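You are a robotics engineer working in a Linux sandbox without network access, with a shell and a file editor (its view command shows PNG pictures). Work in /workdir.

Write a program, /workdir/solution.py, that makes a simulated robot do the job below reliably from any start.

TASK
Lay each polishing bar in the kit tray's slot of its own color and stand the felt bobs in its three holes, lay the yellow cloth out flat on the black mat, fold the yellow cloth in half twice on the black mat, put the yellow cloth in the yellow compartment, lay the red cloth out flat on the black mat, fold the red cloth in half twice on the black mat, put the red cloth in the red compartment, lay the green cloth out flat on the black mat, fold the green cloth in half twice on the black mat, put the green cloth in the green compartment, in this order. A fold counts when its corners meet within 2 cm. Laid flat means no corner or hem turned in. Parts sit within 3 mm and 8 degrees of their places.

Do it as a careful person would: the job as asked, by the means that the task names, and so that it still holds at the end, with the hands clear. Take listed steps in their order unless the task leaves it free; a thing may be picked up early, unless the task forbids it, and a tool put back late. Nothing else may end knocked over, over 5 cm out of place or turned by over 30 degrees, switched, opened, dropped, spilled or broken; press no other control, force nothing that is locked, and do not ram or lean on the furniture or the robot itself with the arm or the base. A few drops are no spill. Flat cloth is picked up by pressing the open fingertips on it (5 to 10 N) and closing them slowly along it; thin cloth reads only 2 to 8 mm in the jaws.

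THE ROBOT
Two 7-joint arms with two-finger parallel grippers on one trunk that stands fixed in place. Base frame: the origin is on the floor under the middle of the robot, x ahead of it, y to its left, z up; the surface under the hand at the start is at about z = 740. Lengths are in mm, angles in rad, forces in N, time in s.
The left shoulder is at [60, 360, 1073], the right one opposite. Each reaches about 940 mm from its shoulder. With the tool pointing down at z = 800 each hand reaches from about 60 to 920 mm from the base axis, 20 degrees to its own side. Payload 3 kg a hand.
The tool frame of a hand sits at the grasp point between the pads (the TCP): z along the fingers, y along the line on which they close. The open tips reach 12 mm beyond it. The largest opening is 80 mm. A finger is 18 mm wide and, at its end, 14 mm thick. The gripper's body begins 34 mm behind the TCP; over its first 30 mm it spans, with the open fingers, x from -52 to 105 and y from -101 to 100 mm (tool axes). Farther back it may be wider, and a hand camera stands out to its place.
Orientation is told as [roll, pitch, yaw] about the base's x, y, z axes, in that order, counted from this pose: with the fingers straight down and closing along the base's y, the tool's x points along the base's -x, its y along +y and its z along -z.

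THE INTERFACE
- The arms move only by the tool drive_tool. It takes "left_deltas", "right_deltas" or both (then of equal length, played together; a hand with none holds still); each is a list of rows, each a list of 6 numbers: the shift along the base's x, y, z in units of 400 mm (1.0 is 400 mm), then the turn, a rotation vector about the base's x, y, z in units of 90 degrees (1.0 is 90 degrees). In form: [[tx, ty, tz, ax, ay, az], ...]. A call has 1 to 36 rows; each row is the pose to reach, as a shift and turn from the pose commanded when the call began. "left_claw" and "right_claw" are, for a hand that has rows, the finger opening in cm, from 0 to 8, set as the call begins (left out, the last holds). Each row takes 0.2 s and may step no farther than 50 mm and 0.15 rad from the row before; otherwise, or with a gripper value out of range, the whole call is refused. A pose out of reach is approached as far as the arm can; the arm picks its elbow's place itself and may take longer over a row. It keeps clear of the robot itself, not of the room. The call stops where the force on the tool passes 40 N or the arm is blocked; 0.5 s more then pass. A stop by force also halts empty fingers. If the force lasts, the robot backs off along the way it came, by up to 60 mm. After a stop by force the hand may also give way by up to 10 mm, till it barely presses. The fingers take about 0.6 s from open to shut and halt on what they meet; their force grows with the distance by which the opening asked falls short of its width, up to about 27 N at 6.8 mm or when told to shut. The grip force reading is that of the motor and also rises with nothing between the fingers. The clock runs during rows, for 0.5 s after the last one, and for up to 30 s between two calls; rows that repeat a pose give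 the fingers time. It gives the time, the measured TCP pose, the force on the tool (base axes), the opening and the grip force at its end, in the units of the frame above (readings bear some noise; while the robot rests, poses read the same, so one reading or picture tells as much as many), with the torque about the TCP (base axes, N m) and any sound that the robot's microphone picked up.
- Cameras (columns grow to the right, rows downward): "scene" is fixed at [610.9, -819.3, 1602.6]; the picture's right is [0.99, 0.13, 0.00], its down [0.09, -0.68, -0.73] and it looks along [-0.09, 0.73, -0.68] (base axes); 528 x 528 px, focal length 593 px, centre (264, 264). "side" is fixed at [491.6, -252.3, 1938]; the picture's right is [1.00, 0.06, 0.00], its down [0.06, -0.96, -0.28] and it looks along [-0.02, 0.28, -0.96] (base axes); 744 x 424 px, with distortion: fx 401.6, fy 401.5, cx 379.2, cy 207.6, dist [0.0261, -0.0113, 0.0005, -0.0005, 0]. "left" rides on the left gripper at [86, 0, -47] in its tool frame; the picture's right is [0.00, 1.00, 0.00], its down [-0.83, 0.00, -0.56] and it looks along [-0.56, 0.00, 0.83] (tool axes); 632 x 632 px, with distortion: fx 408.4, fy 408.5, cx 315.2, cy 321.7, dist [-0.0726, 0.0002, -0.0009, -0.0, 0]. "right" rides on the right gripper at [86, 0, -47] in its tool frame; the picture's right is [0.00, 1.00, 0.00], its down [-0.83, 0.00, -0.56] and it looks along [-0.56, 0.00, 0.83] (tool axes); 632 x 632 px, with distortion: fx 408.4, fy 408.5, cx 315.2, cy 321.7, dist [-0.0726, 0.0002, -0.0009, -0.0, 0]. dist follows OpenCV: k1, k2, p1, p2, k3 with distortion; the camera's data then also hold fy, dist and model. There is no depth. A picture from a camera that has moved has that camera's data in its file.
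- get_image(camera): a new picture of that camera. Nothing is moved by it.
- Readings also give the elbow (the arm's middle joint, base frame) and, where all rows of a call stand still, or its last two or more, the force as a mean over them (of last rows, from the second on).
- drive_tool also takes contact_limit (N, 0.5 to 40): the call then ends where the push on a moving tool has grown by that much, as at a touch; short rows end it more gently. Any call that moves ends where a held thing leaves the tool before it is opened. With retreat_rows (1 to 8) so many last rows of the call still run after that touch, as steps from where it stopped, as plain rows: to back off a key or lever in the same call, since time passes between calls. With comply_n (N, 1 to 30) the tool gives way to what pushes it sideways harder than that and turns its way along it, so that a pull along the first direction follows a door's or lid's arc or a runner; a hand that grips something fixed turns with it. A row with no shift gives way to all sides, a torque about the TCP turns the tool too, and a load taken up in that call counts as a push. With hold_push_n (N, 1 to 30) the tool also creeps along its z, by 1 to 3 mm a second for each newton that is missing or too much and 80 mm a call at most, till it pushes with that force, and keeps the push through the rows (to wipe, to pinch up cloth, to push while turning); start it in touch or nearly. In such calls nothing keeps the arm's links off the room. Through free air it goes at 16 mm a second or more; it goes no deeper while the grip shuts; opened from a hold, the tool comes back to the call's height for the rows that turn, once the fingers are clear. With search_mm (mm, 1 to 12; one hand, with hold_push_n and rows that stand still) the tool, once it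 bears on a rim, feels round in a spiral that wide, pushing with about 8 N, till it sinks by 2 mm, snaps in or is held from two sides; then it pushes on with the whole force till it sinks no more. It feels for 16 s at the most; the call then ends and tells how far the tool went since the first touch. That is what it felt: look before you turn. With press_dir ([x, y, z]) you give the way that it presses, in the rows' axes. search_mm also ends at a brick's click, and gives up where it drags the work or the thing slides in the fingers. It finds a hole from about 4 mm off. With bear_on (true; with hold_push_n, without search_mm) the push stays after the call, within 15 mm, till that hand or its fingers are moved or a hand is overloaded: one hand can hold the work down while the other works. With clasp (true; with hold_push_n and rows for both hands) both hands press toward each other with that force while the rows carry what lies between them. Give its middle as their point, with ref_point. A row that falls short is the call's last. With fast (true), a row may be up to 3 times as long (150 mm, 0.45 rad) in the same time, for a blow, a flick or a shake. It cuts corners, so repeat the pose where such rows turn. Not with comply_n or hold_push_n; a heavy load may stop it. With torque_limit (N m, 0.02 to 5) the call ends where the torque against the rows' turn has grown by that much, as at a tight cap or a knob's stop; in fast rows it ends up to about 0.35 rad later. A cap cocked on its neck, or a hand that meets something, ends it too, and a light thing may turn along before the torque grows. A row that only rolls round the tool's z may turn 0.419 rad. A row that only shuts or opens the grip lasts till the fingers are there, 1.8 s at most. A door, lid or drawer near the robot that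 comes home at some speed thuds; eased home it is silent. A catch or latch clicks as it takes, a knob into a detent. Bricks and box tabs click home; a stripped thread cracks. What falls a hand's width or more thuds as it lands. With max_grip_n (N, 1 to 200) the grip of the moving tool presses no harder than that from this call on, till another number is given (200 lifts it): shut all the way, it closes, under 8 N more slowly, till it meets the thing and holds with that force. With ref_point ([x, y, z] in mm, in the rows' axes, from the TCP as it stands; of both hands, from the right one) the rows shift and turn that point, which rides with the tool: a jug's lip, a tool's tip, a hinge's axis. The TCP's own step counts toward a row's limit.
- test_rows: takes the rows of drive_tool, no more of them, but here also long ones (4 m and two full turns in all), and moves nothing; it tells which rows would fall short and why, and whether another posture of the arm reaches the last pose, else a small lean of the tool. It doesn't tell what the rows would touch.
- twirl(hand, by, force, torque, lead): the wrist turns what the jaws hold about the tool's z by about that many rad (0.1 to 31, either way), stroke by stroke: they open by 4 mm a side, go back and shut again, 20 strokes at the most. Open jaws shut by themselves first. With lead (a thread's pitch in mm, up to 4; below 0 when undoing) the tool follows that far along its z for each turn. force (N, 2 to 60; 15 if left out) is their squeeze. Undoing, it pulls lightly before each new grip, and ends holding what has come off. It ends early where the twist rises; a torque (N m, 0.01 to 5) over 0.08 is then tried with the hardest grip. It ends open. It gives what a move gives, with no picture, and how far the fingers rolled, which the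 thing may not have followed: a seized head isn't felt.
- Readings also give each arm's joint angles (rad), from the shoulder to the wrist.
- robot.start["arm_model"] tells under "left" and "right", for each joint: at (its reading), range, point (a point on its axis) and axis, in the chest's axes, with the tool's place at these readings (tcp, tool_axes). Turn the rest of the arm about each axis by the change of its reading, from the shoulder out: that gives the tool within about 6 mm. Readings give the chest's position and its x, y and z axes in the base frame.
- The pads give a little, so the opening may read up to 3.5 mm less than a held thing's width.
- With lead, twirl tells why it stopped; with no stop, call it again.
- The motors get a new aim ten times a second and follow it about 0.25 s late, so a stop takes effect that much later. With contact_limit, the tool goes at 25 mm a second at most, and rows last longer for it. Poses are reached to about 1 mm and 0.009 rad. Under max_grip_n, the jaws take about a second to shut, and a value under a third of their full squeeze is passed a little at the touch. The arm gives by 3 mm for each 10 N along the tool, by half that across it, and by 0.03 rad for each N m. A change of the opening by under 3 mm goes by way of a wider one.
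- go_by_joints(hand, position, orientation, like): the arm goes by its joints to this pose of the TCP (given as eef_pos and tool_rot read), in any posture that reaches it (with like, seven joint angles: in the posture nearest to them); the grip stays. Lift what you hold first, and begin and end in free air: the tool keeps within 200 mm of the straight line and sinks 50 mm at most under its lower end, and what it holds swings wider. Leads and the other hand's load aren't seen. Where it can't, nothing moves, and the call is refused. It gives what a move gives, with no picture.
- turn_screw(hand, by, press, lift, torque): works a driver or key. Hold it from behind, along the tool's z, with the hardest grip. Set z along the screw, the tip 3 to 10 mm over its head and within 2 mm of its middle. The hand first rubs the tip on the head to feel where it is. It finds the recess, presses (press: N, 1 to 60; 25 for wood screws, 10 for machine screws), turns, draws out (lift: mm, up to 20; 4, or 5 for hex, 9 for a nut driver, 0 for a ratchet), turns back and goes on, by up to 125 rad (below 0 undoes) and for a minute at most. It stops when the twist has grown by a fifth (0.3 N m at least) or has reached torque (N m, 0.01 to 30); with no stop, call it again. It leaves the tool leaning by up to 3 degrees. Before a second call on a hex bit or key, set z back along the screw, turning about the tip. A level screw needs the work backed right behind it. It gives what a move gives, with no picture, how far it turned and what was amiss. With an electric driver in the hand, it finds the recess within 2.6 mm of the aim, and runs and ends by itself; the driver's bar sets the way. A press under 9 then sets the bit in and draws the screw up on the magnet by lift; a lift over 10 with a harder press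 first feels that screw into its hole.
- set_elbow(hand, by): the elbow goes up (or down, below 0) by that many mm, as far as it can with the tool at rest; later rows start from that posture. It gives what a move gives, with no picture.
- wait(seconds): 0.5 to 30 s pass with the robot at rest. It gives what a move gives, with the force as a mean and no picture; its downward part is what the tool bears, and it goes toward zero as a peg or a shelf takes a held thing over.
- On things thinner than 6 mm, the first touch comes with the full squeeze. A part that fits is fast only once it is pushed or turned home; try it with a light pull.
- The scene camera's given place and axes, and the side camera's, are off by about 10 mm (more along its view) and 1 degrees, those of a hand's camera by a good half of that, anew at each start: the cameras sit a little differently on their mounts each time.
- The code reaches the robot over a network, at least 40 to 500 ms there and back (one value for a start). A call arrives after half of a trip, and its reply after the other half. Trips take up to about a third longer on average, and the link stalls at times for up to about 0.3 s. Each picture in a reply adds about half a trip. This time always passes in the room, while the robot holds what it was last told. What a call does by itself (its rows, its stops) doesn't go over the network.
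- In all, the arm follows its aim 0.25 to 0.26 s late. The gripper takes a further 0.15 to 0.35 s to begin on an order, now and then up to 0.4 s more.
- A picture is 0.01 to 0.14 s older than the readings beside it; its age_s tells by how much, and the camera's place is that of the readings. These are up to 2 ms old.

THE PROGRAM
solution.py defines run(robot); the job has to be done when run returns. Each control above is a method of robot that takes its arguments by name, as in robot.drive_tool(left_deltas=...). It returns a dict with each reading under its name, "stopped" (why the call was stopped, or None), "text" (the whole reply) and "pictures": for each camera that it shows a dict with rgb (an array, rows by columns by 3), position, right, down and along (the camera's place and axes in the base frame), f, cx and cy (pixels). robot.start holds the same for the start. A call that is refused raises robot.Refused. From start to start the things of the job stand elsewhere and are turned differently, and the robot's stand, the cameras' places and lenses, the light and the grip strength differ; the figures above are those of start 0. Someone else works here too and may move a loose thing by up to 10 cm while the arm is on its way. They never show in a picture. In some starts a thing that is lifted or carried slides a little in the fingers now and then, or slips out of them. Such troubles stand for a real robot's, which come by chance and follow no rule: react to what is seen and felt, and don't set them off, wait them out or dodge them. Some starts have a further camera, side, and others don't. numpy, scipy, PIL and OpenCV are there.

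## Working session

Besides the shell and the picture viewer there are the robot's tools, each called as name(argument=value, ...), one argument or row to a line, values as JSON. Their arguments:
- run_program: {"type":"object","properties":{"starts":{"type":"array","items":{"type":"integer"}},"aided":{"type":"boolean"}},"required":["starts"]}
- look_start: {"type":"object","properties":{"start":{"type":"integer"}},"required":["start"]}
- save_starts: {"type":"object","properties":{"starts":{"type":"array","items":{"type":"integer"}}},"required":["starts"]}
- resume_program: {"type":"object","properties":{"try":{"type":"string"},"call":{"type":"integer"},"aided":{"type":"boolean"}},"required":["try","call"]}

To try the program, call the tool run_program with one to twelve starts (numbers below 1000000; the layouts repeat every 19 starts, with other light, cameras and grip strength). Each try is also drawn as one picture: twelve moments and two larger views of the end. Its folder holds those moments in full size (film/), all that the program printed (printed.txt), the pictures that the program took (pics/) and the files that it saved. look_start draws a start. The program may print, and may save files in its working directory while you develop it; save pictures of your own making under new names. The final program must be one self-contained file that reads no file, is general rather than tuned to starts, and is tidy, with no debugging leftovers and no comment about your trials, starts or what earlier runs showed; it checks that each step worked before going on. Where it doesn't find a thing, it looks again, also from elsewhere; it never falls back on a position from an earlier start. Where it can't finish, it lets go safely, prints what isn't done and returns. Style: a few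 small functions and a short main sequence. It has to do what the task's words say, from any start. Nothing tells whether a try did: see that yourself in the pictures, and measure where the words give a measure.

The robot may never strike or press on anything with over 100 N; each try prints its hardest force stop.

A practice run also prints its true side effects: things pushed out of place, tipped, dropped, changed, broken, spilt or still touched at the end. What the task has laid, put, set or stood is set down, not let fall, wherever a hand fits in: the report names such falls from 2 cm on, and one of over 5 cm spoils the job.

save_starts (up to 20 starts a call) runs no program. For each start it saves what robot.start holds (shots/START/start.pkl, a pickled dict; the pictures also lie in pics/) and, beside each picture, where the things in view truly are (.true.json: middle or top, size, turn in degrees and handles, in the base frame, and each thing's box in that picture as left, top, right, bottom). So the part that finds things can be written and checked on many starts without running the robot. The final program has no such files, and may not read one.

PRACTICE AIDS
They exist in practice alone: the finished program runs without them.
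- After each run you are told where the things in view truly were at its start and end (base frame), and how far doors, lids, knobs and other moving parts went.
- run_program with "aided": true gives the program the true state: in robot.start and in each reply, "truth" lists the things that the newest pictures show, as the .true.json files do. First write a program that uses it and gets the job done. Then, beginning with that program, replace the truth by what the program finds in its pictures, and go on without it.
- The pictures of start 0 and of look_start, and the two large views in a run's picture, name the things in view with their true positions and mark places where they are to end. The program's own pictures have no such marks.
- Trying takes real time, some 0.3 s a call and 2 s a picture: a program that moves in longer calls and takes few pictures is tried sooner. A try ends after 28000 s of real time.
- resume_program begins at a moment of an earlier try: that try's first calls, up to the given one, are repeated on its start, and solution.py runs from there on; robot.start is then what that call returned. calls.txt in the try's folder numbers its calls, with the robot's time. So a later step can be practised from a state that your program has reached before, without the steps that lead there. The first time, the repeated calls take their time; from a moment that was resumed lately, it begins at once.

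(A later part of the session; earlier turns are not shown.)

View /workdir/tmp/m.png

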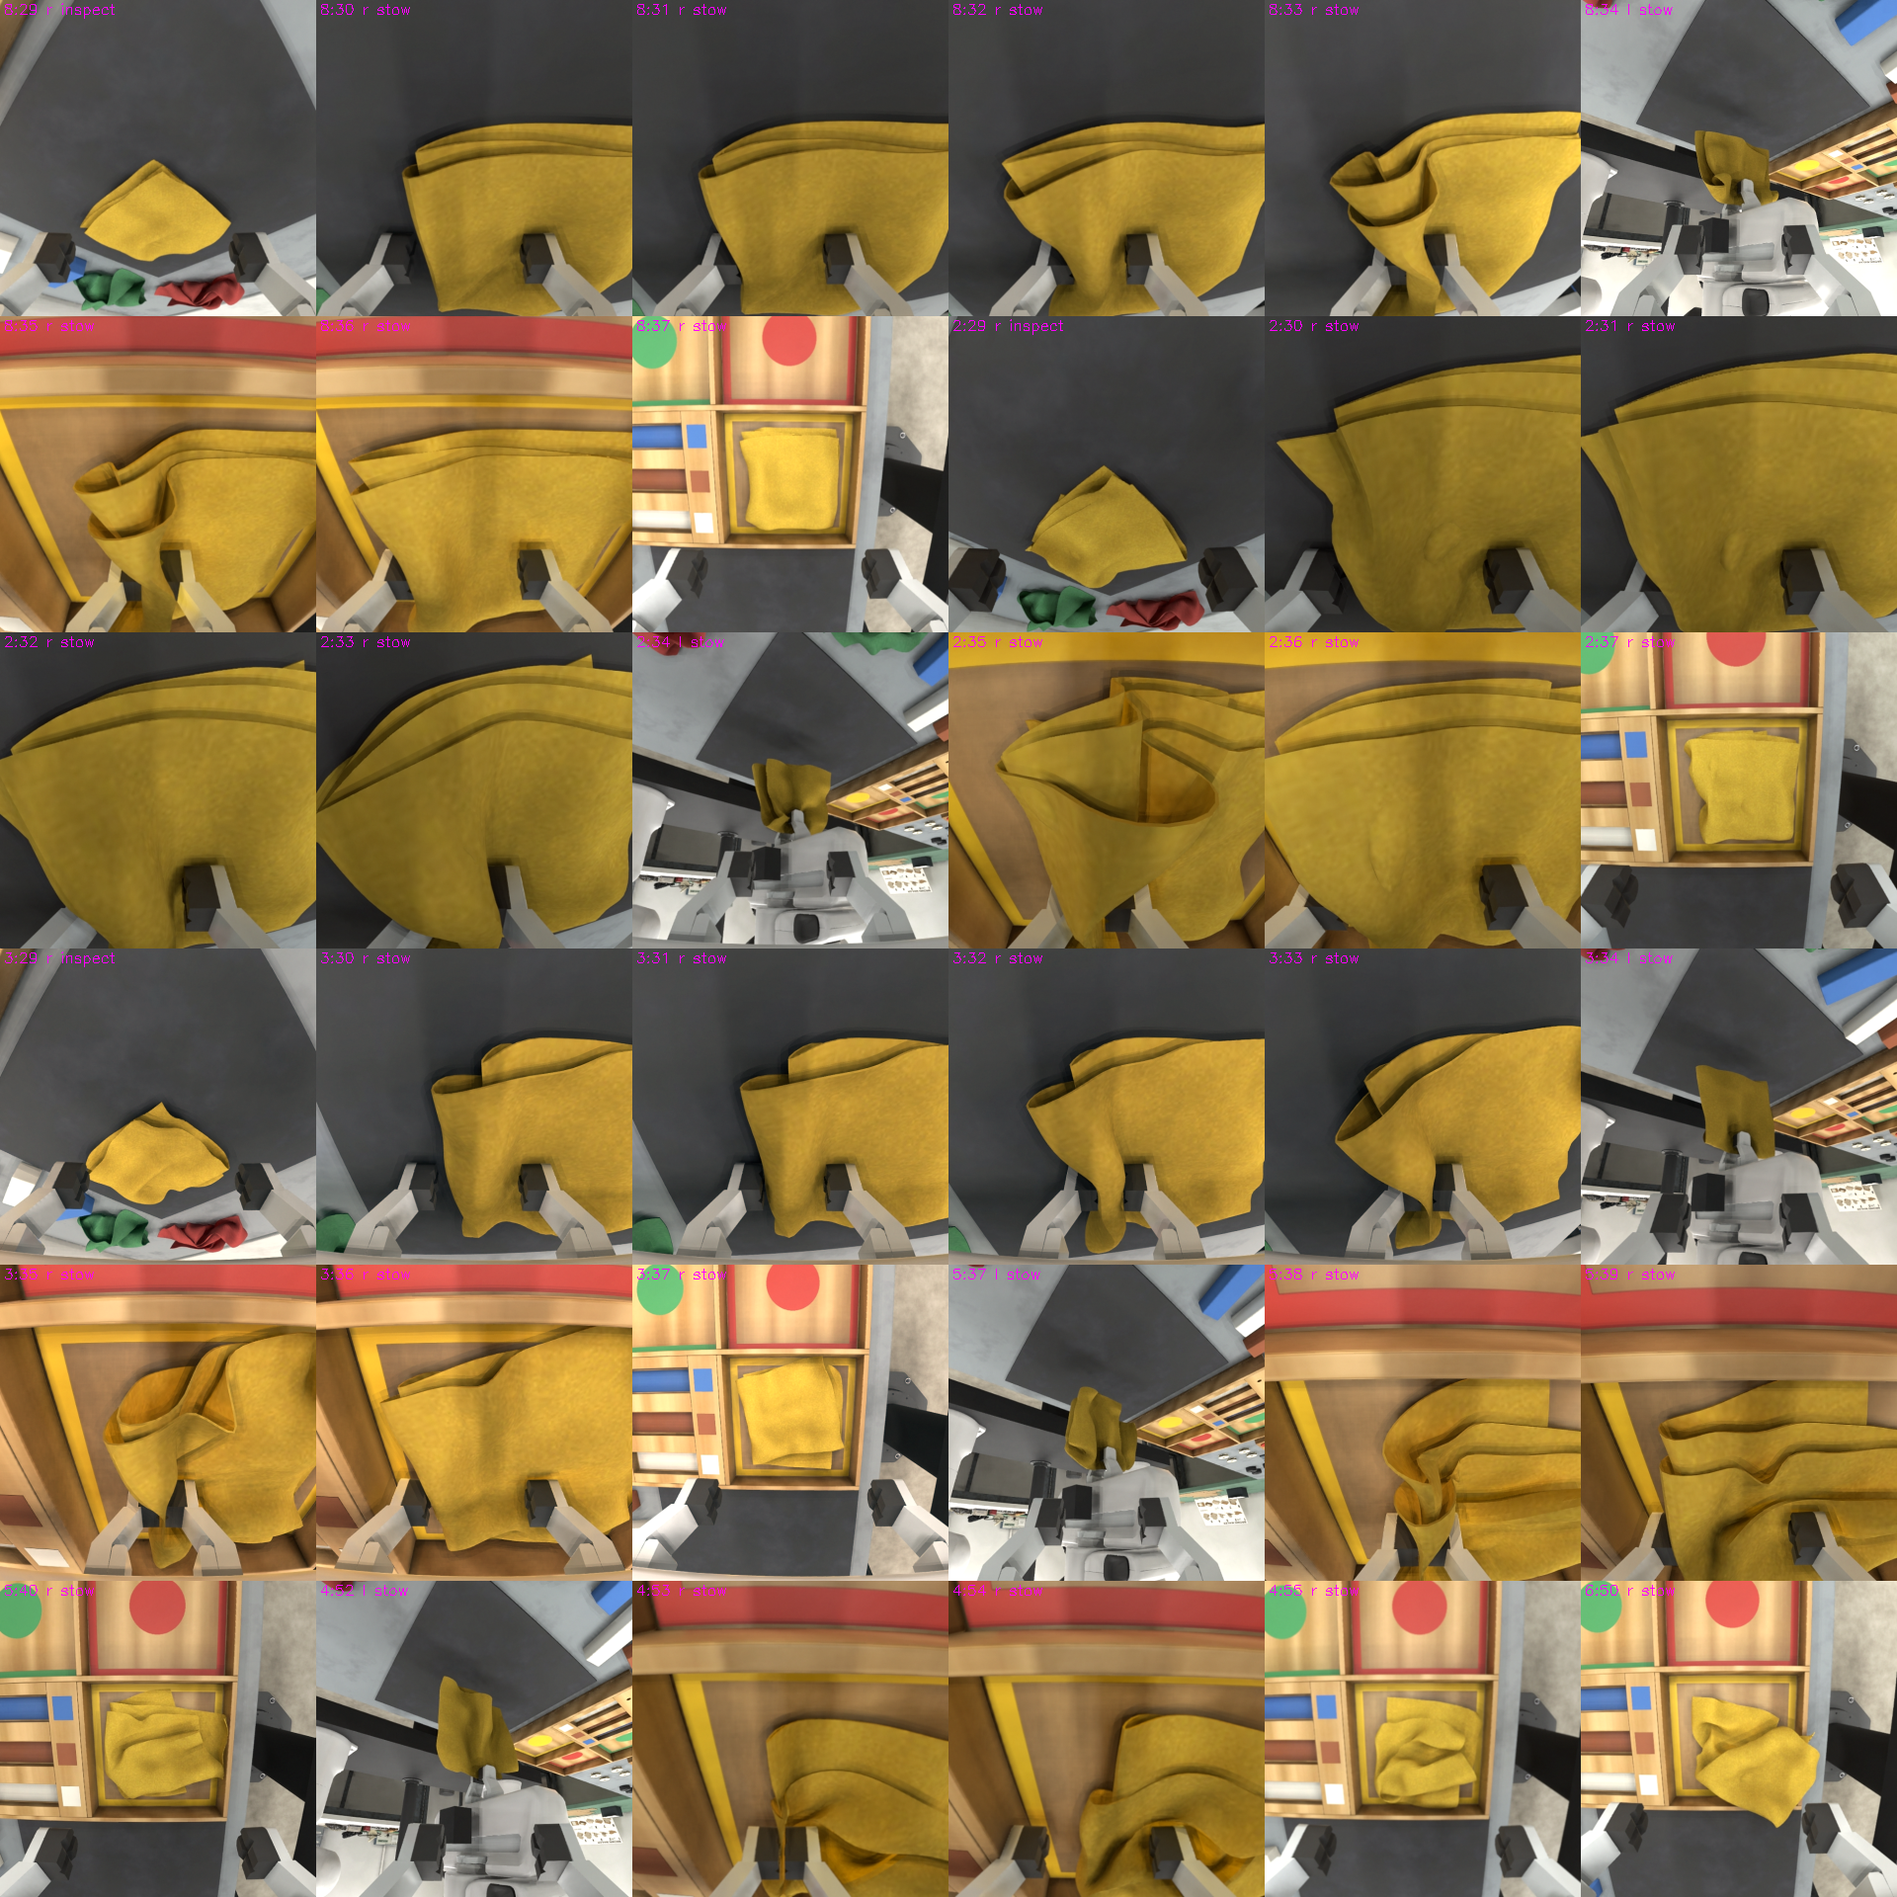

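```bash
cd /workdir && grep -B6 "^Traceback" runs/019_start0/log.txt | cut -c1-200; grep -l "left the tool" runs/*/log.txt | tr '\n' ' '; echo; grep -h "left the tool" runs/*/log.txt | grep "^t" | cut -c1-150; ls runs | grep "^010" | tr '\n' ' '; for s in 20 30; do grep "grip\|held\|RESULT\|TROUBLE\|sunk" runs/010_start$s/log.txt | cut -c1-130; done | head -50
```

```text
UNDER 0.53
t409 fold2 n2 l[514.3,148.8,759.8] F[0,0,1] w3.6 g27 r[432.7,87.7,759.9] F[0,1,1] w1.5 g27 
t410 fold2/press n3 r[432.7,87.8,759.4] F[0,-1,4] w1.5 g27 T[0,1] 
t412 fold2 n1 r[432.4,88.1,758.1] F[1,0,0] w47.6 g0 T[0,0] 
t413 fold2/lift n2 r[432.3,87.5,788.5] F[0,0,0] w47.6 g0 
t414 fold2/touch n3 r[434.1,90.1,785.7] F[0,0,-1] w59.7 g0  right hand out of reach, approached as far as the arm can: row 1 (row 1: the arm would meet the other arm; short by 10.0 mm and 0.052 rad)
Traceback (most recent call last):
runs/006_start3/log.txt runs/006_start8/log.txt runs/007_start3/log.txt runs/010_start20/log.txt runs/010_start30/log.txt runs/011_start9/log.txt runs/014_start0/log.txt runs/014_start10/log.txt runs/014_start11/log.txt runs/014_start5/log.txt runs/014_start7/log.txt runs/014_start8/log.txt runs/016_start0/log.txt runs/016_start10/log.txt runs/016_start2/log.txt runs/016_start5/log.txt runs/016_start9/log.txt runs/018_start17/log.txt runs/018_start2/log.txt runs/019_start0/log.txt runs/019_start15/log.txt runs/019_start2/log.txt runs/019_start3/log.txt runs/019_start5/log.txt runs/019_start6/log.txt runs/019_start8/log.txt 
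t66 parts/lower_into n2 l[593.4,-70.0,817.8] F[0,-1,0] w0.0 g27 stopped in row 1 (left hand): the held thing left the tool; the commanded pose is now 
t72 parts/lower_into n2 l[593.3,-69.3,820.0] F[0,-1,-1] w0.2 g25 stopped in row 1 (left hand): the held thing left the tool; the commanded pose is now
t394 spread/lay n23 l[356.3,244.8,949.0] F[3,0,-1] w3.5 g42 r[356.0,15.7,947.0] F[3,0,-1] w0.1 g0 stopped in row 8 (right hand): the held thing left t
t224 relay/pinch/close n1 l[573.3,232.5,756.7] F[0,0,1] w8.2 g0 T[3,-2] r[568.6,23.6,757.1] F[0,0,1] w7.0 g0 T[0,1] stopped in row 1 (left hand): the 
t290 relay/pinch n1 l[413.2,236.5,767.3] F[0,0,1] w0.0 g18 stopped in row 1 (left hand): the held thing left the tool; the commanded pose is now the m
t240 relay/pinch n1 l[395.5,214.6,767.6] F[0,0,1] w0.0 g18 r[420.5,25.0,767.8] F[-1,-1,0] w0.1 g0 stopped in row 1 (left hand): the held thing left th
t194 relay/pinch/close n1 l[441.6,256.4,759.0] F[0,0,0] w16.4 g2 T[-2,4] r[368.0,85.4,757.0] F[0,-1,1] w9.0 g0 T[2,-4] stopped in row 1 (left hand): t
t235 relay/pinch n1 r[561.2,73.7,764.9] F[0,0,0] w0.1 g16 stopped in row 1 (right hand): the held thing left the tool; the commanded pose is now the m
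t64 open_up/pinch/close n1 l[408.2,321.4,754.5] F[0,0,1] w9.0 g0 T[6,2] stopped in row 1 (left hand): the held thing left the tool; the commanded pose
t185 open_up/pinch n1 l[498.0,157.4,765.7] F[0,0,0] w0.2 g0 stopped in row 1 (left hand): the held thing left the tool; the commanded pose is now the 
t282 relay/pinch n1 l[560.4,235.2,766.0] F[-1,0,0] w0.0 g12 r[560.3,27.0,766.6] F[0,0,0] w0.3 g18 stopped in row 1 (right hand): the held thing left t
t362 stow n2 r[462.8,113.3,757.8] F[0,-1,1] w34.9 g0 T[-2,3] stopped in row 2 (right hand): the held thing left the tool; the commanded pose is now th
t364 stow n3 r[469.7,116.4,757.1] F[0,0,0] w13.9 g1 T[0,1] stopped in row 3 (right hand): the held thing left the tool; the commanded pose is now the 
t408 stow n4 r[506.5,121.0,758.4] F[0,0,1] w51.8 g0 T[-3,4] stopped in row 4 (right hand): the held thing left the tool; the commanded pose is now the
t411 stow n4 r[513.8,116.6,758.2] F[0,0,0] w33.9 g0 T[3,1] stopped in row 4 (right hand): the held thing left the tool; the commanded pose is now the 
t325 stow n3 r[457.5,114.1,757.3] F[0,0,0] w37.7 g0 T[-1,-2] stopped in row 3 (right hand): the held thing left the tool; the commanded pose is now th
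t327 stow n2 r[458.7,114.5,757.1] F[1,1,1] w34.9 g0 T[-1,-4] stopped in row 2 (right hand): the held thing left the tool; the commanded pose is now th
t331 stow n2 r[473.4,114.0,756.6] F[0,0,1] w6.8 g0 T[1,1] stopped in row 2 (right hand): the held thing left the tool; the commanded pose is now the m
t334 stow n2 r[474.3,132.3,758.4] F[0,-3,2] w42.8 g0 T[-2,4] stopped in row 2 (right hand): the held thing left the tool; the commanded pose is now th
t335 stow n2 r[475.8,133.0,758.1] F[-1,-1,1] w33.9 g0 T[-4,-1] stopped in row 2 (right hand): the held thing left the tool; the commanded pose is now 
t338 stow n4 r[483.9,130.7,758.2] F[1,0,1] w16.3 g0 T[-2,1] stopped in row 4 (right hand): the held thing left the tool; the commanded pose is now the
t359 stow n3 r[490.0,160.3,757.7] F[-1,0,2] w15.5 g1 T[-1,0] stopped in row 2 (right hand): the held thing left the tool; the commanded pose is now th
t361 stow n5 r[498.7,161.5,757.6] F[0,0,2] w8.6 g0 T[1,0] stopped in row 5 (right hand): the held thing left the tool; the commanded pose is now the m
t380 stow n2 r[513.2,148.9,757.7] F[0,0,1] w30.4 g0 T[3,-1] stopped in row 2 (right hand): the held thing left the tool; the commanded pose is now the
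t402 stow n3 r[493.9,138.7,759.5] F[0,0,2] w9.6 g0 T[-2,-3] stopped in row 3 (right hand): the held thing left the tool; the commanded pose is now the
t420 stow n3 r[489.1,140.3,758.1] F[0,0,1] w23.3 g1 T[4,-4] stopped in row 3 (right hand): the held thing left the tool; the commanded pose is now the
t525 stow n2 r[460.9,110.6,756.7] F[0,0,1] w6.7 g0 T[-1,0] stopped in row 2 (right hand): the held thing left the tool; the commanded pose is now the 
t552 stow n2 r[502.4,110.1,757.4] F[1,0,2] w16.1 g0 T[2,1] stopped in row 2 (right hand): the held thing left the tool; the commanded pose is now the 
t337 lay_flat/lay/pull_taut n13 l[353.6,270.0,980.5] F[0,0,0] w0.4 g0 stopped in row 10 (left hand): the held thing left the tool; the commanded pose 
t171 take_diagonal/catch n1 r[417.2,51.7,1086.6] F[0,0,0] w1.6 g43 stopped in row 1 (right hand): the held thing left the tool; the commanded pose is 
t408 fold2/lift n3 l[511.2,147.7,778.3] F[-1,-1,3] w3.6 g27 r[432.1,88.1,777.7] F[-1,0,2] w1.5 g27 stopped in row 3 (right hand): the held thing left 
t223 open_up n16 l[548.6,310.7,1061.2] F[0,0,-1] w0.1 g28 r[547.9,73.1,1113.8] F[2,-1,-1] w1.9 g36 stopped in row 13 (left hand): the held thing left 
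t338 stow n2 r[533.4,160.5,759.2] F[1,-1,0] w13.1 g0 T[4,-2] stopped in row 2 (right hand): the held thing left the tool; the commanded pose is now th
t318 stow n2 r[545.2,156.7,758.4] F[1,1,2] w12.7 g2 T[-2,2] stopped in row 2 (right hand): the held thing left the tool; the commanded pose is now the
t319 fold2/pinch/lift n1 r[444.0,74.6,765.7] F[0,0,-1] w0.1 g0 stopped in row 1 (right hand): the held thing left the tool; the commanded pose is now 
t358 stow n2 r[529.8,144.6,759.0] F[0,1,0] w22.1 g0 T[-1,1] stopped in row 2 (right hand): the held thing left the tool; the commanded pose is now the
t458 stow n4 r[539.9,157.9,758.4] F[0,0,-1] w24.8 g0 T[0,2] stopped in row 4 (right hand): the held thing left the tool; the commanded pose is now the
t348 stow n2 r[536.5,147.7,758.7] F[0,0,1] w29.0 g0 T[-1,2] stopped in row 2 (right hand): the held thing left the tool; the commanded pose is now the
t351 stow n4 r[531.2,147.6,758.7] F[0,0,0] w14.6 g0 T[-4,-4] stopped in row 4 (right hand): the held thing left the tool; the commanded pose is now th
010_start19 010_start20 010_start21 010_start22 010_start23 010_start24 010_start30 010_start33 010_start34 010_start35 010_start36 010_start37 grip [1.1,-0.7,2.4] ([712.0, 54.0, 785.0], -87.0, 0)
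held ([597.0, -91.0, 786.0], -90.0, 0) [593.6,-69.6,817.5]
t66 parts/lower_into n2 l[593.4,-70.0,817.8] F[0,-1,0] w0.0 g27 stopped in row 1 (left hand): the held thing left the tool; the co
TROUBLE stopped in row 1 (left hand): the held thing left the tool; the commanded pose is now the measured one
grip [0.8,-1.9,4.4] ([689.0, -4.0, 786.0], -93.0, 0)
held ([595.0, -123.0, 807.0], -89.0, 0) [594.9,-122.9,822.5]
   sunk -8.50 [0.0,0.0,0.0]
   sunk -8.60 [1.2,0.0,0.0]
   sunk -8.70 [-1.2,0.0,0.0]
   sunk -8.50 [0.0,1.0,0.0]
   sunk -8.60 [0.0,-1.0,0.0]
   sunk -8.70 [2.4,0.0,0.0]
   sunk -8.40 [-2.4,0.0,0.0]
RESULT brown False ([593.0, -121.0, 779.0], -90.0, 27)
grip [-0.6,-0.9,1.8] ([724.0, 134.0, 786.0], -81.0, 0)
held ([598.0, -174.0, 804.0], -90.0, 0) [594.4,-174.2,817.1]
   sunk 1.20 [0.0,0.0,0.0]
   sunk -0.10 [1.2,0.0,0.0]
   sunk 1.80 [-1.2,0.0,0.0]
   sunk 0.40 [0.0,1.0,0.0]
   sunk 0.30 [0.0,-1.0,0.0]
   sunk 0.30 [2.4,0.0,0.0]
   sunk 4.60 [-2.4,0.0,0.0]
RESULT blue False ([594.0, -174.0, 775.0], -90.0, 0)
grip [1.4,0.7,-7.6] ([721.0, -173.0, 809.0], -120.0, 1)
held ([658.0, -178.0, 814.0], -120.0, 1) [657.9,-178.2,831.3]
   sunk 1.30 [0.0,0.0,0.0]
   sunk 0.00 [0.8,0.0,0.0]
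   sunk 1.40 [-0.8,0.0,0.0]
   sunk 0.80 [0.0,0.8,0.0]
   sunk 0.00 [0.0,-0.8,0.0]
   sunk 0.00 [1.6,0.0,0.0]
   sunk 19.90 [-1.6,0.0,0.0]
RESULT bob 0 True ([656.0, -174.0, 780.0], -120.0, 0)
TROUBLE the part is no longer there
TROUBLE the part is no longer there
grip [-0.7,-0.8,2.5] ([724.0, 63.0, 787.0], -84.0, 0)
held ([593.0, -123.0, 779.0], -89.0, 27) [593.5,-68.9,820.1]
t72 parts/lower_into n2 l[593.3,-69.3,820.0] F[0,-1,-1] w0.2 g25 stopped in row 1 (left hand): the held thing left the tool; the c
TROUBLE stopped in row 1 (left hand): the held thing left the tool; the commanded pose is now the measured one
grip [-0.9,-1.3,1.7] ([711.0, 15.0, 786.0], -88.0, 0)
held ([596.0, -122.0, 804.0], -90.0, 0) [593.0,-122.4,818.6]
   sunk -14.50 [0.0,0.0,0.0]
   sunk -13.80 [1.2,0.0,0.0]
   sunk -14.00 [-1.2,0.0,0.0]
   sunk -14.00 [0.0,1.0,0.0]
   sunk -13.60 [0.0,-1.0,0.0]
   sunk -12.70 [2.4,0.0,0.0]
   sunk -12.50 [-2.4,0.0,0.0]
RESULT brown False ([600.0, -127.0, 799.0], -90.0, 0)
```

```bash
cd /workdir; ls; ls src exp; cat build.sh; wc -l src/* exp/e9.py exp/e10.py exp/e2.py dev.py
```

```text
__pycache__
base.py
build.sh
dev.py
exp
mont.py
off.py
old
pics
py
runs
shots
solution.py
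src
start0
tmp
exp:
e1.py
e10.py
e2.py
e3.py
e4.py
e5.py
e6.py
e7.py
e8.py
e9.py

src:
a_core.py
b_mat.py
c_parts.py
d_spread.py
#!/bin/bash
# build.sh EXPERIMENT.py -> solution.py with dev helpers;  build.sh -> final
cd /workdir
if [ -z "$1" ]; then cat src/[a-z]_*.py > solution.py; else cat src/[a-y]_*.py dev.py "$1" > solution.py; fi
python3 -m py_compile solution.py && wc -l solution.py
  288 src/a_core.py
   92 src/b_mat.py
  131 src/c_parts.py
  322 src/d_spread.py
  100 exp/e9.py
   96 exp/e10.py
   83 exp/e2.py
   40 dev.py
 1152 total
```

```bash
cd /workdir; cat src/a_core.py src/b_mat.py
```

```text
"""Pack a polishing kit: bars into slots, bobs into holes, three cloths spread, folded and put away."""
from itertools import combinations, product

import cv2
import numpy as np
from scipy.ndimage import gaussian_filter1d, map_coordinates
from scipy.optimize import least_squares
from scipy.signal import find_peaks
from scipy.spatial.distance import cdist
from scipy.spatial.transform import Rotation
from scipy.stats import siegelslopes

PI = np.pi
HANDS = ("left", "right")
SIDE = {"left": 1, "right": -1}
OTHER = {"left": "right", "right": "left"}
UP = np.array([0.0, 0.0, 1.0])
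TIP = 12.0  # the fingertips reach this far beyond the TCP
COLOURS = {  # ranges of hue and saturation
    "white": (-120, 240, 0.0, 0.24), "blue": (200, 235, 0.3, 1.0), "brown": (11, 26, 0.35, 1.0),
    "yellow": (38.5, 66, 0.58, 1.0), "red": (-25, 10.5, 0.35, 1.0), "green": (100, 160, 0.22, 1.0),
}


class Trouble(Exception):
    """A step did not work."""


# ---------------------------------------------------------------- geometry

def vec(*values):
    return np.array(values, float)


def at(point, z):
    return vec(point[0], point[1], z)


def norm(v):
    return float(np.linalg.norm(v))


def unit(v):
    return v / max(norm(v), 1e-9)


def heading(angle):
    return vec(np.cos(angle), np.sin(angle), 0)


def bearing(v):
    return float(np.arctan2(v[1], v[0]))


def wrap(angle, period=2 * PI, about=0.0):
    return (angle - about + period / 2) % period - period / 2 + about


def spin(rotvec):
    return Rotation.from_rotvec(rotvec).as_matrix()


def tool(yaw=0.0, pitch=0.0, roll=0.0):
    """Tool axes as columns; with no angles the fingers point down and close along y."""
    return Rotation.from_euler("xyz", [roll, pitch, yaw]).as_matrix() @ np.diag([-1.0, 1.0, -1.0])


def outward(hand, turn=0.0, pitch=0.0):
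    """Tool axes with the camera on the hand's own side; pitch -pi/2 points it at the other hand."""
    return tool(-SIDE[hand] * PI / 2 + turn, pitch)


# ---------------------------------------------------------------- pictures

class Picture:
    """A hand camera's picture with its corrected pose and neutral colours."""

    def __init__(self, data, place, mount, gains):
        self.rgb = data["rgb"].astype(np.float32) * gains.astype(np.float32)
        self.lens = np.array([[data["f"], 0, data["cx"]], [0, data.get("fy", data["f"]), data["cy"]], [0, 0, 1.0]])
        self.dist = np.array(data.get("dist", np.zeros(5)), float)
        axes = np.column_stack([data["right"], data["down"], data["along"]])
        self.given = place, Rotation.from_matrix(axes).as_matrix()
        self.remount(mount)

    def remount(self, mount):
        self.eye = self.given[0] + self.given[1] @ mount[:3]
        self.axes = self.given[1] @ spin(mount[3:])

    def project(self, points):
        local = (np.asarray(points, float) - self.eye) @ self.axes
        depth = np.maximum(local[..., 2], 1e-3)
        x, y = np.clip(local[..., 0] / depth, -1.5, 1.5), np.clip(local[..., 1] / depth, -1.5, 1.5)
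        k1, k2, p1, p2, k3 = self.dist
        r2 = x * x + y * y
        radial = 1 + r2 * (k1 + r2 * (k2 + r2 * k3))
        u = x * radial + 2 * p1 * x * y + p2 * (r2 + 2 * x * x)
        v = y * radial + 2 * p2 * x * y + p1 * (r2 + 2 * y * y)
        return np.stack([u, v], -1) * np.diag(self.lens)[:2] + self.lens[:2, 2]

    def rays(self, pixels):
        flat = cv2.undistortPoints(np.asarray(pixels, float).reshape(-1, 1, 2), self.lens, self.dist)[:, 0]
        rays = np.column_stack([flat, np.ones(len(flat))]) @ self.axes.T
        return rays / np.linalg.norm(rays, axis=1, keepdims=True)

    def on_plane(self, pixels, z):
        rays = self.rays(pixels)
        return self.eye + rays * ((z - self.eye[2]) / rays[:, 2])[:, None]

    def sees(self, points, margin=2):
        pixels = self.project(points)
        return np.all((pixels > margin) & (pixels < vec(*self.rgb.shape[1::-1]) - 1 - margin), axis=-1)

    def sample(self, points):
        """Colours at a grid of points; black where the picture does not reach."""
        pixels = self.project(points).astype(np.float32)
        return cv2.remap(self.rgb, pixels[..., 0], pixels[..., 1], cv2.INTER_LINEAR)


class Plan:
    """A picture redrawn as seen from above, for things at the height of middle; rows run along x."""

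    def __init__(self, picture, middle, reach, cell=1.0):
        self.corner, self.cell = middle - vec(reach, reach, 0), cell
        steps = np.arange(0, 2 * reach, cell)
        self.points = self.corner + np.stack(np.meshgrid(steps, steps, [0.0], indexing="ij"), -1)[:, :, 0]
        self.rgb = picture.sample(self.points)
        self.seen = picture.sees(self.points)

    def place(self, pixels):
        """Base coordinates of (column, row) pixels."""
        pixels = np.asarray(pixels, float)
        return self.corner + self.cell * np.stack([pixels[..., 1], pixels[..., 0], 0 * pixels[..., 0]], -1)


def coloured(rgb, colour):
    """Brightness where the picture has this colour, zero elsewhere."""
    hue, saturation, value = cv2.split(cv2.cvtColor(cv2.GaussianBlur(rgb, (0, 0), 0.8), cv2.COLOR_RGB2HSV))
    hue = wrap(hue, 360, 60)
    first, last, palest, deepest = COLOURS[colour]
    return value * ((first <= hue) & (hue <= last) & (palest <= saturation) & (saturation <= deepest) & (value > 14))


def patches(mask, least=20):
    """The connected parts of a mask, largest first."""
    count, labels, stats, _ = cv2.connectedComponentsWithStats(mask.astype(np.uint8))
    order = sorted(range(1, count), key=lambda i: -stats[i, cv2.CC_STAT_AREA])
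    return [labels == i for i in order if stats[i, cv2.CC_STAT_AREA] >= least]


def outline(mask):
    contours, _ = cv2.findContours(mask.astype(np.uint8), cv2.RETR_EXTERNAL, cv2.CHAIN_APPROX_NONE)
    return max(contours, key=len)[:, 0].astype(float)


def grown(mask, size):
    return cv2.dilate(mask.astype(np.uint8), cv2.getStructuringElement(cv2.MORPH_ELLIPSE, (size | 1, size | 1))) > 0


def opened(mask, size):
    return grown(~grown(~mask, size), size)


def box_round(points):
    """Middle, length, width and bearing of the smallest rectangle round points on a level."""
    (x, y), (a, b), degrees = cv2.minAreaRect(points[:, :2].astype(np.float32))
    return vec(x, y, points[0, 2]), max(a, b), min(a, b), wrap(np.radians(degrees + (a < b) * 90), PI)


def faces(plan, colour, length, width, slack):
    """Middle and bearing of each evenly lit face of this colour and size, brightest first."""
    light, found = coloured(plan.rgb, colour), []
    peaks = cv2.GaussianBlur(light, (0, 0), 2.5 / plan.cell)
    for _ in range(25):
        spot = np.unravel_index(peaks.argmax(), peaks.shape)
        if peaks[spot] < 45:
            break
        for share in (0.88, 0.8):
            labels = cv2.connectedComponents(opened(light > share * peaks[spot], 5).astype(np.uint8))[1]
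            face = (labels == labels[spot]) & (labels > 0)
            if face.any():
                middle, long, short, yaw = box_round(plan.place(outline(face)))
                full = face.sum() * plan.cell ** 2 > 0.7 * long * short
                if full and max(abs(long - length), abs(short - width)) < slack:
                    found.append((middle, yaw))
                    break
        face[spot] = True
        peaks[grown(face, int(12 / plan.cell))] = 0
    return found


def meeting(eyes, rays):
    """The point nearest to all the rays, and its greatest distance from one of them."""
    across = [np.eye(3) - np.outer(ray, ray) for ray in rays]
    point = np.linalg.lstsq(sum(across), sum(a @ eye for a, eye in zip(across, eyes)), rcond=None)[0]
    return point, max(norm(a @ (point - eye)) for a, eye in zip(across, eyes))


# ---------------------------------------------------------------- the robot

class Rig:
    """The robot, driven by poses in the base frame, with calibrated hand cameras."""

    def __init__(self, robot):
        self.robot, self.state = robot, robot.start
        self.mount = {hand: np.zeros(6) for hand in HANDS}
        self.gains = {hand: np.ones(3) for hand in HANDS}
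        self.camera = {}
        for hand in HANDS:
            data, axes = robot.start["pictures"][hand], self.axes(hand)
            self.camera[hand] = (data["position"] - self.tcp(hand)) @ axes, data["along"] @ axes

    def tcp(self, hand):
        return vec(*self.state[hand + "_eef_pos"])

    def axes(self, hand):
        return tool(*self.state[hand + "_tool_rot"][::-1])

    def width(self, hand):
        return self.state[hand + "_width"]

    def force(self, hand):
        return vec(*self.state.get(hand + "_mean force", self.state[hand + "_wrist_force"]))

    def look(self, hand):
        place = self.tcp(hand) + self.axes(hand) @ self.camera[hand][0]
        return Picture(self.robot.get_image(camera=hand)["pictures"][hand], place, self.mount[hand], self.gains[hand])

    def wait(self, seconds):
        self.state = self.robot.wait(seconds=seconds)

    def viewpoint(self, hand, target, distance, axes):
        """The tool pose from which the hand's camera looks at target."""
        place, along = self.camera[hand]
        return target - axes @ (place + distance * along), axes

    def drive(self, rows, jaws=None, **options):
        """One call with rows of (shift in mm, turn in rad); tells why it was stopped, if it was."""
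        for hand, steps in rows.items():
            options[hand + "_deltas"] = (np.array(steps, float) / np.repeat([400, PI / 2], 3)).tolist()
            if jaws is not None:
                options[hand + "_claw"] = jaws / 10
        self.state = self.robot.drive_tool(**options)
        return self.state["stopped"]

    def stay(self, hands, rows=1, **options):
        return self.drive({hand: np.zeros((rows, 6)) for hand in hands}, **options)

    def follow(self, ways, step=45.0, ease=False, rest=0, **options):
        """Take each hand through its (point, axes) stations in step with the other; axes may be None."""
        paths = self.interpolate(ways, step, ease, rest)
        bases = {hand: (self.tcp(hand), self.axes(hand)) for hand in ways}
        for first in range(0, max(map(len, paths.values())), 36):
            parts = {hand: path[first:first + 36] for hand, path in paths.items()}
            rows = {hand: [[*(point - bases[hand][0]), *Rotation.from_matrix(axes @ bases[hand][1].T).as_rotvec()]
                           for point, axes in part] for hand, part in parts.items()}
            if self.drive(rows, **options):
                break
            bases = {hand: part[-1] for hand, part in parts.items()}
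        return self.state["stopped"]

    def interpolate(self, ways, step, ease, rest):
        count, legs = max(map(len, ways.values())), {}
        for hand, way in ways.items():
            point, axes, legs[hand] = self.tcp(hand), self.axes(hand), []
            for goal, goal_axes in list(way) + [way[-1]] * (count - len(way)):
                goal_axes = axes if goal_axes is None else goal_axes
                legs[hand].append((point, axes, goal - point, Rotation.from_matrix(goal_axes @ axes.T).as_rotvec()))
                point, axes = goal, goal_axes
        cost = np.max([[max(norm(leg[2]) / step, norm(leg[3]) / 0.14, 1e-6) for leg in legs[hand]] for hand in ways], 0)
        ticks = np.arange(int(np.ceil(cost.sum())) + 4 * ease)
        speed = np.minimum(np.minimum(ticks + 1, len(ticks) - ticks), 5 if ease else 1)
        progress = np.interp(np.cumsum(speed) / speed.sum() * cost.sum(), np.r_[0, np.cumsum(cost)], range(count + 1))
        paths = {hand: [] for hand in ways}
        for part in np.r_[progress, [count] * rest]:
            index = min(int(part), count - 1)
            for hand in ways:
                point, axes, shift, turn = legs[hand][index]
                paths[hand].append((point + (part - index) * shift, spin((part - index) * turn) @ axes))
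        return paths

    def move(self, ways, **options):
        """Like follow, for free air: being stopped is trouble."""
        if self.follow(ways, **options):
            raise Trouble(self.state["stopped"])

    def go(self, hand, point, axes=None, **options):
        self.move({hand: [(point, axes)]}, **options)


# ---------------------------------------------------------------- the mat and the cameras

MAT, MAT_THICK = 300.0, 3.0
CALIBRATION_VIEWS = ((0.0, 0.3, 400), (1.3, -0.05, 400), (2.3, 0.25, 370), (3.2, 0.6, 340))  # yaw, pitch, distance


def rest_pose(hand):
    return vec(430, SIDE[hand] * 430, 1060), outward(hand)


def rough_mat(picture, z):
    """Middle and bearing of the dark square of the mat's size, or None."""
    plan = Plan(picture, at(picture.eye + picture.axes[:, 2] * (picture.eye[2] - z), z), 450, 2.0)
    grey = cv2.GaussianBlur(plan.rgb.max(axis=2), (0, 0), 1)
    for level in np.percentile(grey[plan.seen], [20, 30, 40, 15, 50, 10]):
        for part in patches(opened(plan.seen & (grey < 1.25 * level), 11), 0.75 * (MAT / 2) ** 2):
            middle, length, width, yaw = box_round(plan.place(outline(part)))
            if max(abs(length - MAT), abs(width - MAT)) < 20:
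                return middle, wrap(yaw, PI / 2)
    return None


def mat_edge(picture, middle, bearing_out):
    """Two pixels on the side of the mat that faces that way, or None."""
    out, along = heading(bearing_out), heading(bearing_out + PI / 2)
    across, places = np.arange(-40, 40, 0.25), np.linspace(-0.42, 0.42, 41) * MAT
    points = middle + np.outer(places, along)[:, None] + np.outer(across + MAT / 2, out)
    grey = np.mean([picture.sample(points + along * shift).mean(axis=2) for shift in (-2, 0, 2)], axis=0)
    light = gaussian_filter1d(grey, 4, axis=1) > 1.25 * np.median(grey[:, :40], axis=1, keepdims=True)
    slope, columns = gaussian_filter1d(grey, 3, axis=1, order=1) ** 3, np.arange(len(across))
    best = (slope * (np.abs(columns - light.argmax(axis=1)[:, None]) < 10)).argmax(axis=1)
    weight = np.maximum(slope, 1e-9) * (np.abs(columns - best[:, None]) <= 6)
    edge = weight @ across / weight.sum(axis=1)
    rise, offset = siegelslopes(edge, places)
    good = light.any(axis=1) & (np.abs(edge - offset - rise * places) < 0.4)
    if good.sum() < 18:
        return None
    ends = places[good][[0, -1]]
    line = np.polyval(np.polyfit(places[good], edge[good], 1), ends)
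    return picture.project(middle + np.outer(ends, along) + np.outer(line + MAT / 2, out))


def fit_mounts(pictures, middle, yaw):
    """Each camera's offset on its mount and the mat's pose that agree with all pictures."""
    spread, shake = np.repeat([5, 0.01], 3), 0.001
    views = [(index, picture) for index, hand in enumerate(HANDS) for picture in pictures[hand]]
    edges = [[mat_edge(picture, middle, yaw + side * PI / 2) for side in range(4)] for _, picture in views]

    def misfit(x):
        mounts, shakes, errors = x[4:16].reshape(2, 6) * spread, x[16:].reshape(-1, 3) * shake, []
        for (index, picture), own, sides in zip(views, shakes, edges):
            picture.remount(mounts[index] + np.r_[0, 0, 0, own])
            for side, pixels in enumerate(sides):
                out = heading(x[3] / 100 + side * PI / 2)
                foot_shows = (picture.eye - middle) @ out > MAT / 2
                if pixels is not None:
                    errors.extend((picture.on_plane(pixels, x[2] - MAT_THICK * foot_shows) - x[:3]) @ out - MAT / 2)
        return np.r_[errors, 0.15 * x[4:]]

    first = np.r_[middle, yaw * 100, np.zeros(12 + 3 * len(views))]
    fit = least_squares(misfit, least_squares(misfit, first).x, loss="soft_l1", f_scale=0.4)
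    errors = np.abs(fit.fun[:4 - len(first)])
    if len(errors) < 6 * len(views) or np.median(errors) > 0.4:
        raise Trouble("the cameras do not agree on the mat")
    return dict(zip(HANDS, fit.x[4:16].reshape(2, 6) * spread)), fit.x[:3], fit.x[3] / 100


def find_mat(rig):
    for y in (180, 330, 30):
        rig.go("left", *rig.viewpoint("left", vec(480, y, 743), 480, tool(0, 0.45)), jaws=80, rest=1)
        found = rough_mat(rig.look("left"), 743)
        if found:
            return found
    raise Trouble("the mat is not in sight")


def calibrate(rig):
    """Find the mat, and from several views of it where the cameras sit and how they tint."""
    rig.move({hand: [(at(rig.tcp(hand), 1060), None), rest_pose(hand)] for hand in HANDS}, jaws=80)
    middle, yaw = find_mat(rig)
    pictures = {hand: [] for hand in HANDS}
    for hand in HANDS:
        for turn, pitch, distance in CALIBRATION_VIEWS:
            rig.go(hand, *rig.viewpoint(hand, middle, distance, tool(-SIDE[hand] * turn, pitch)), rest=2)
            pictures[hand].append(rig.look(hand))
        rig.go(hand, *rest_pose(hand))
        tint = np.median([np.median(Plan(p, middle, 100, 4.0).rgb, axis=(0, 1)) for p in pictures[hand]], axis=0)
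        rig.gains[hand] = tint.mean() / tint
    rig.mount, middle, yaw = fit_mounts(pictures, middle, yaw)
    return middle, yaw
```

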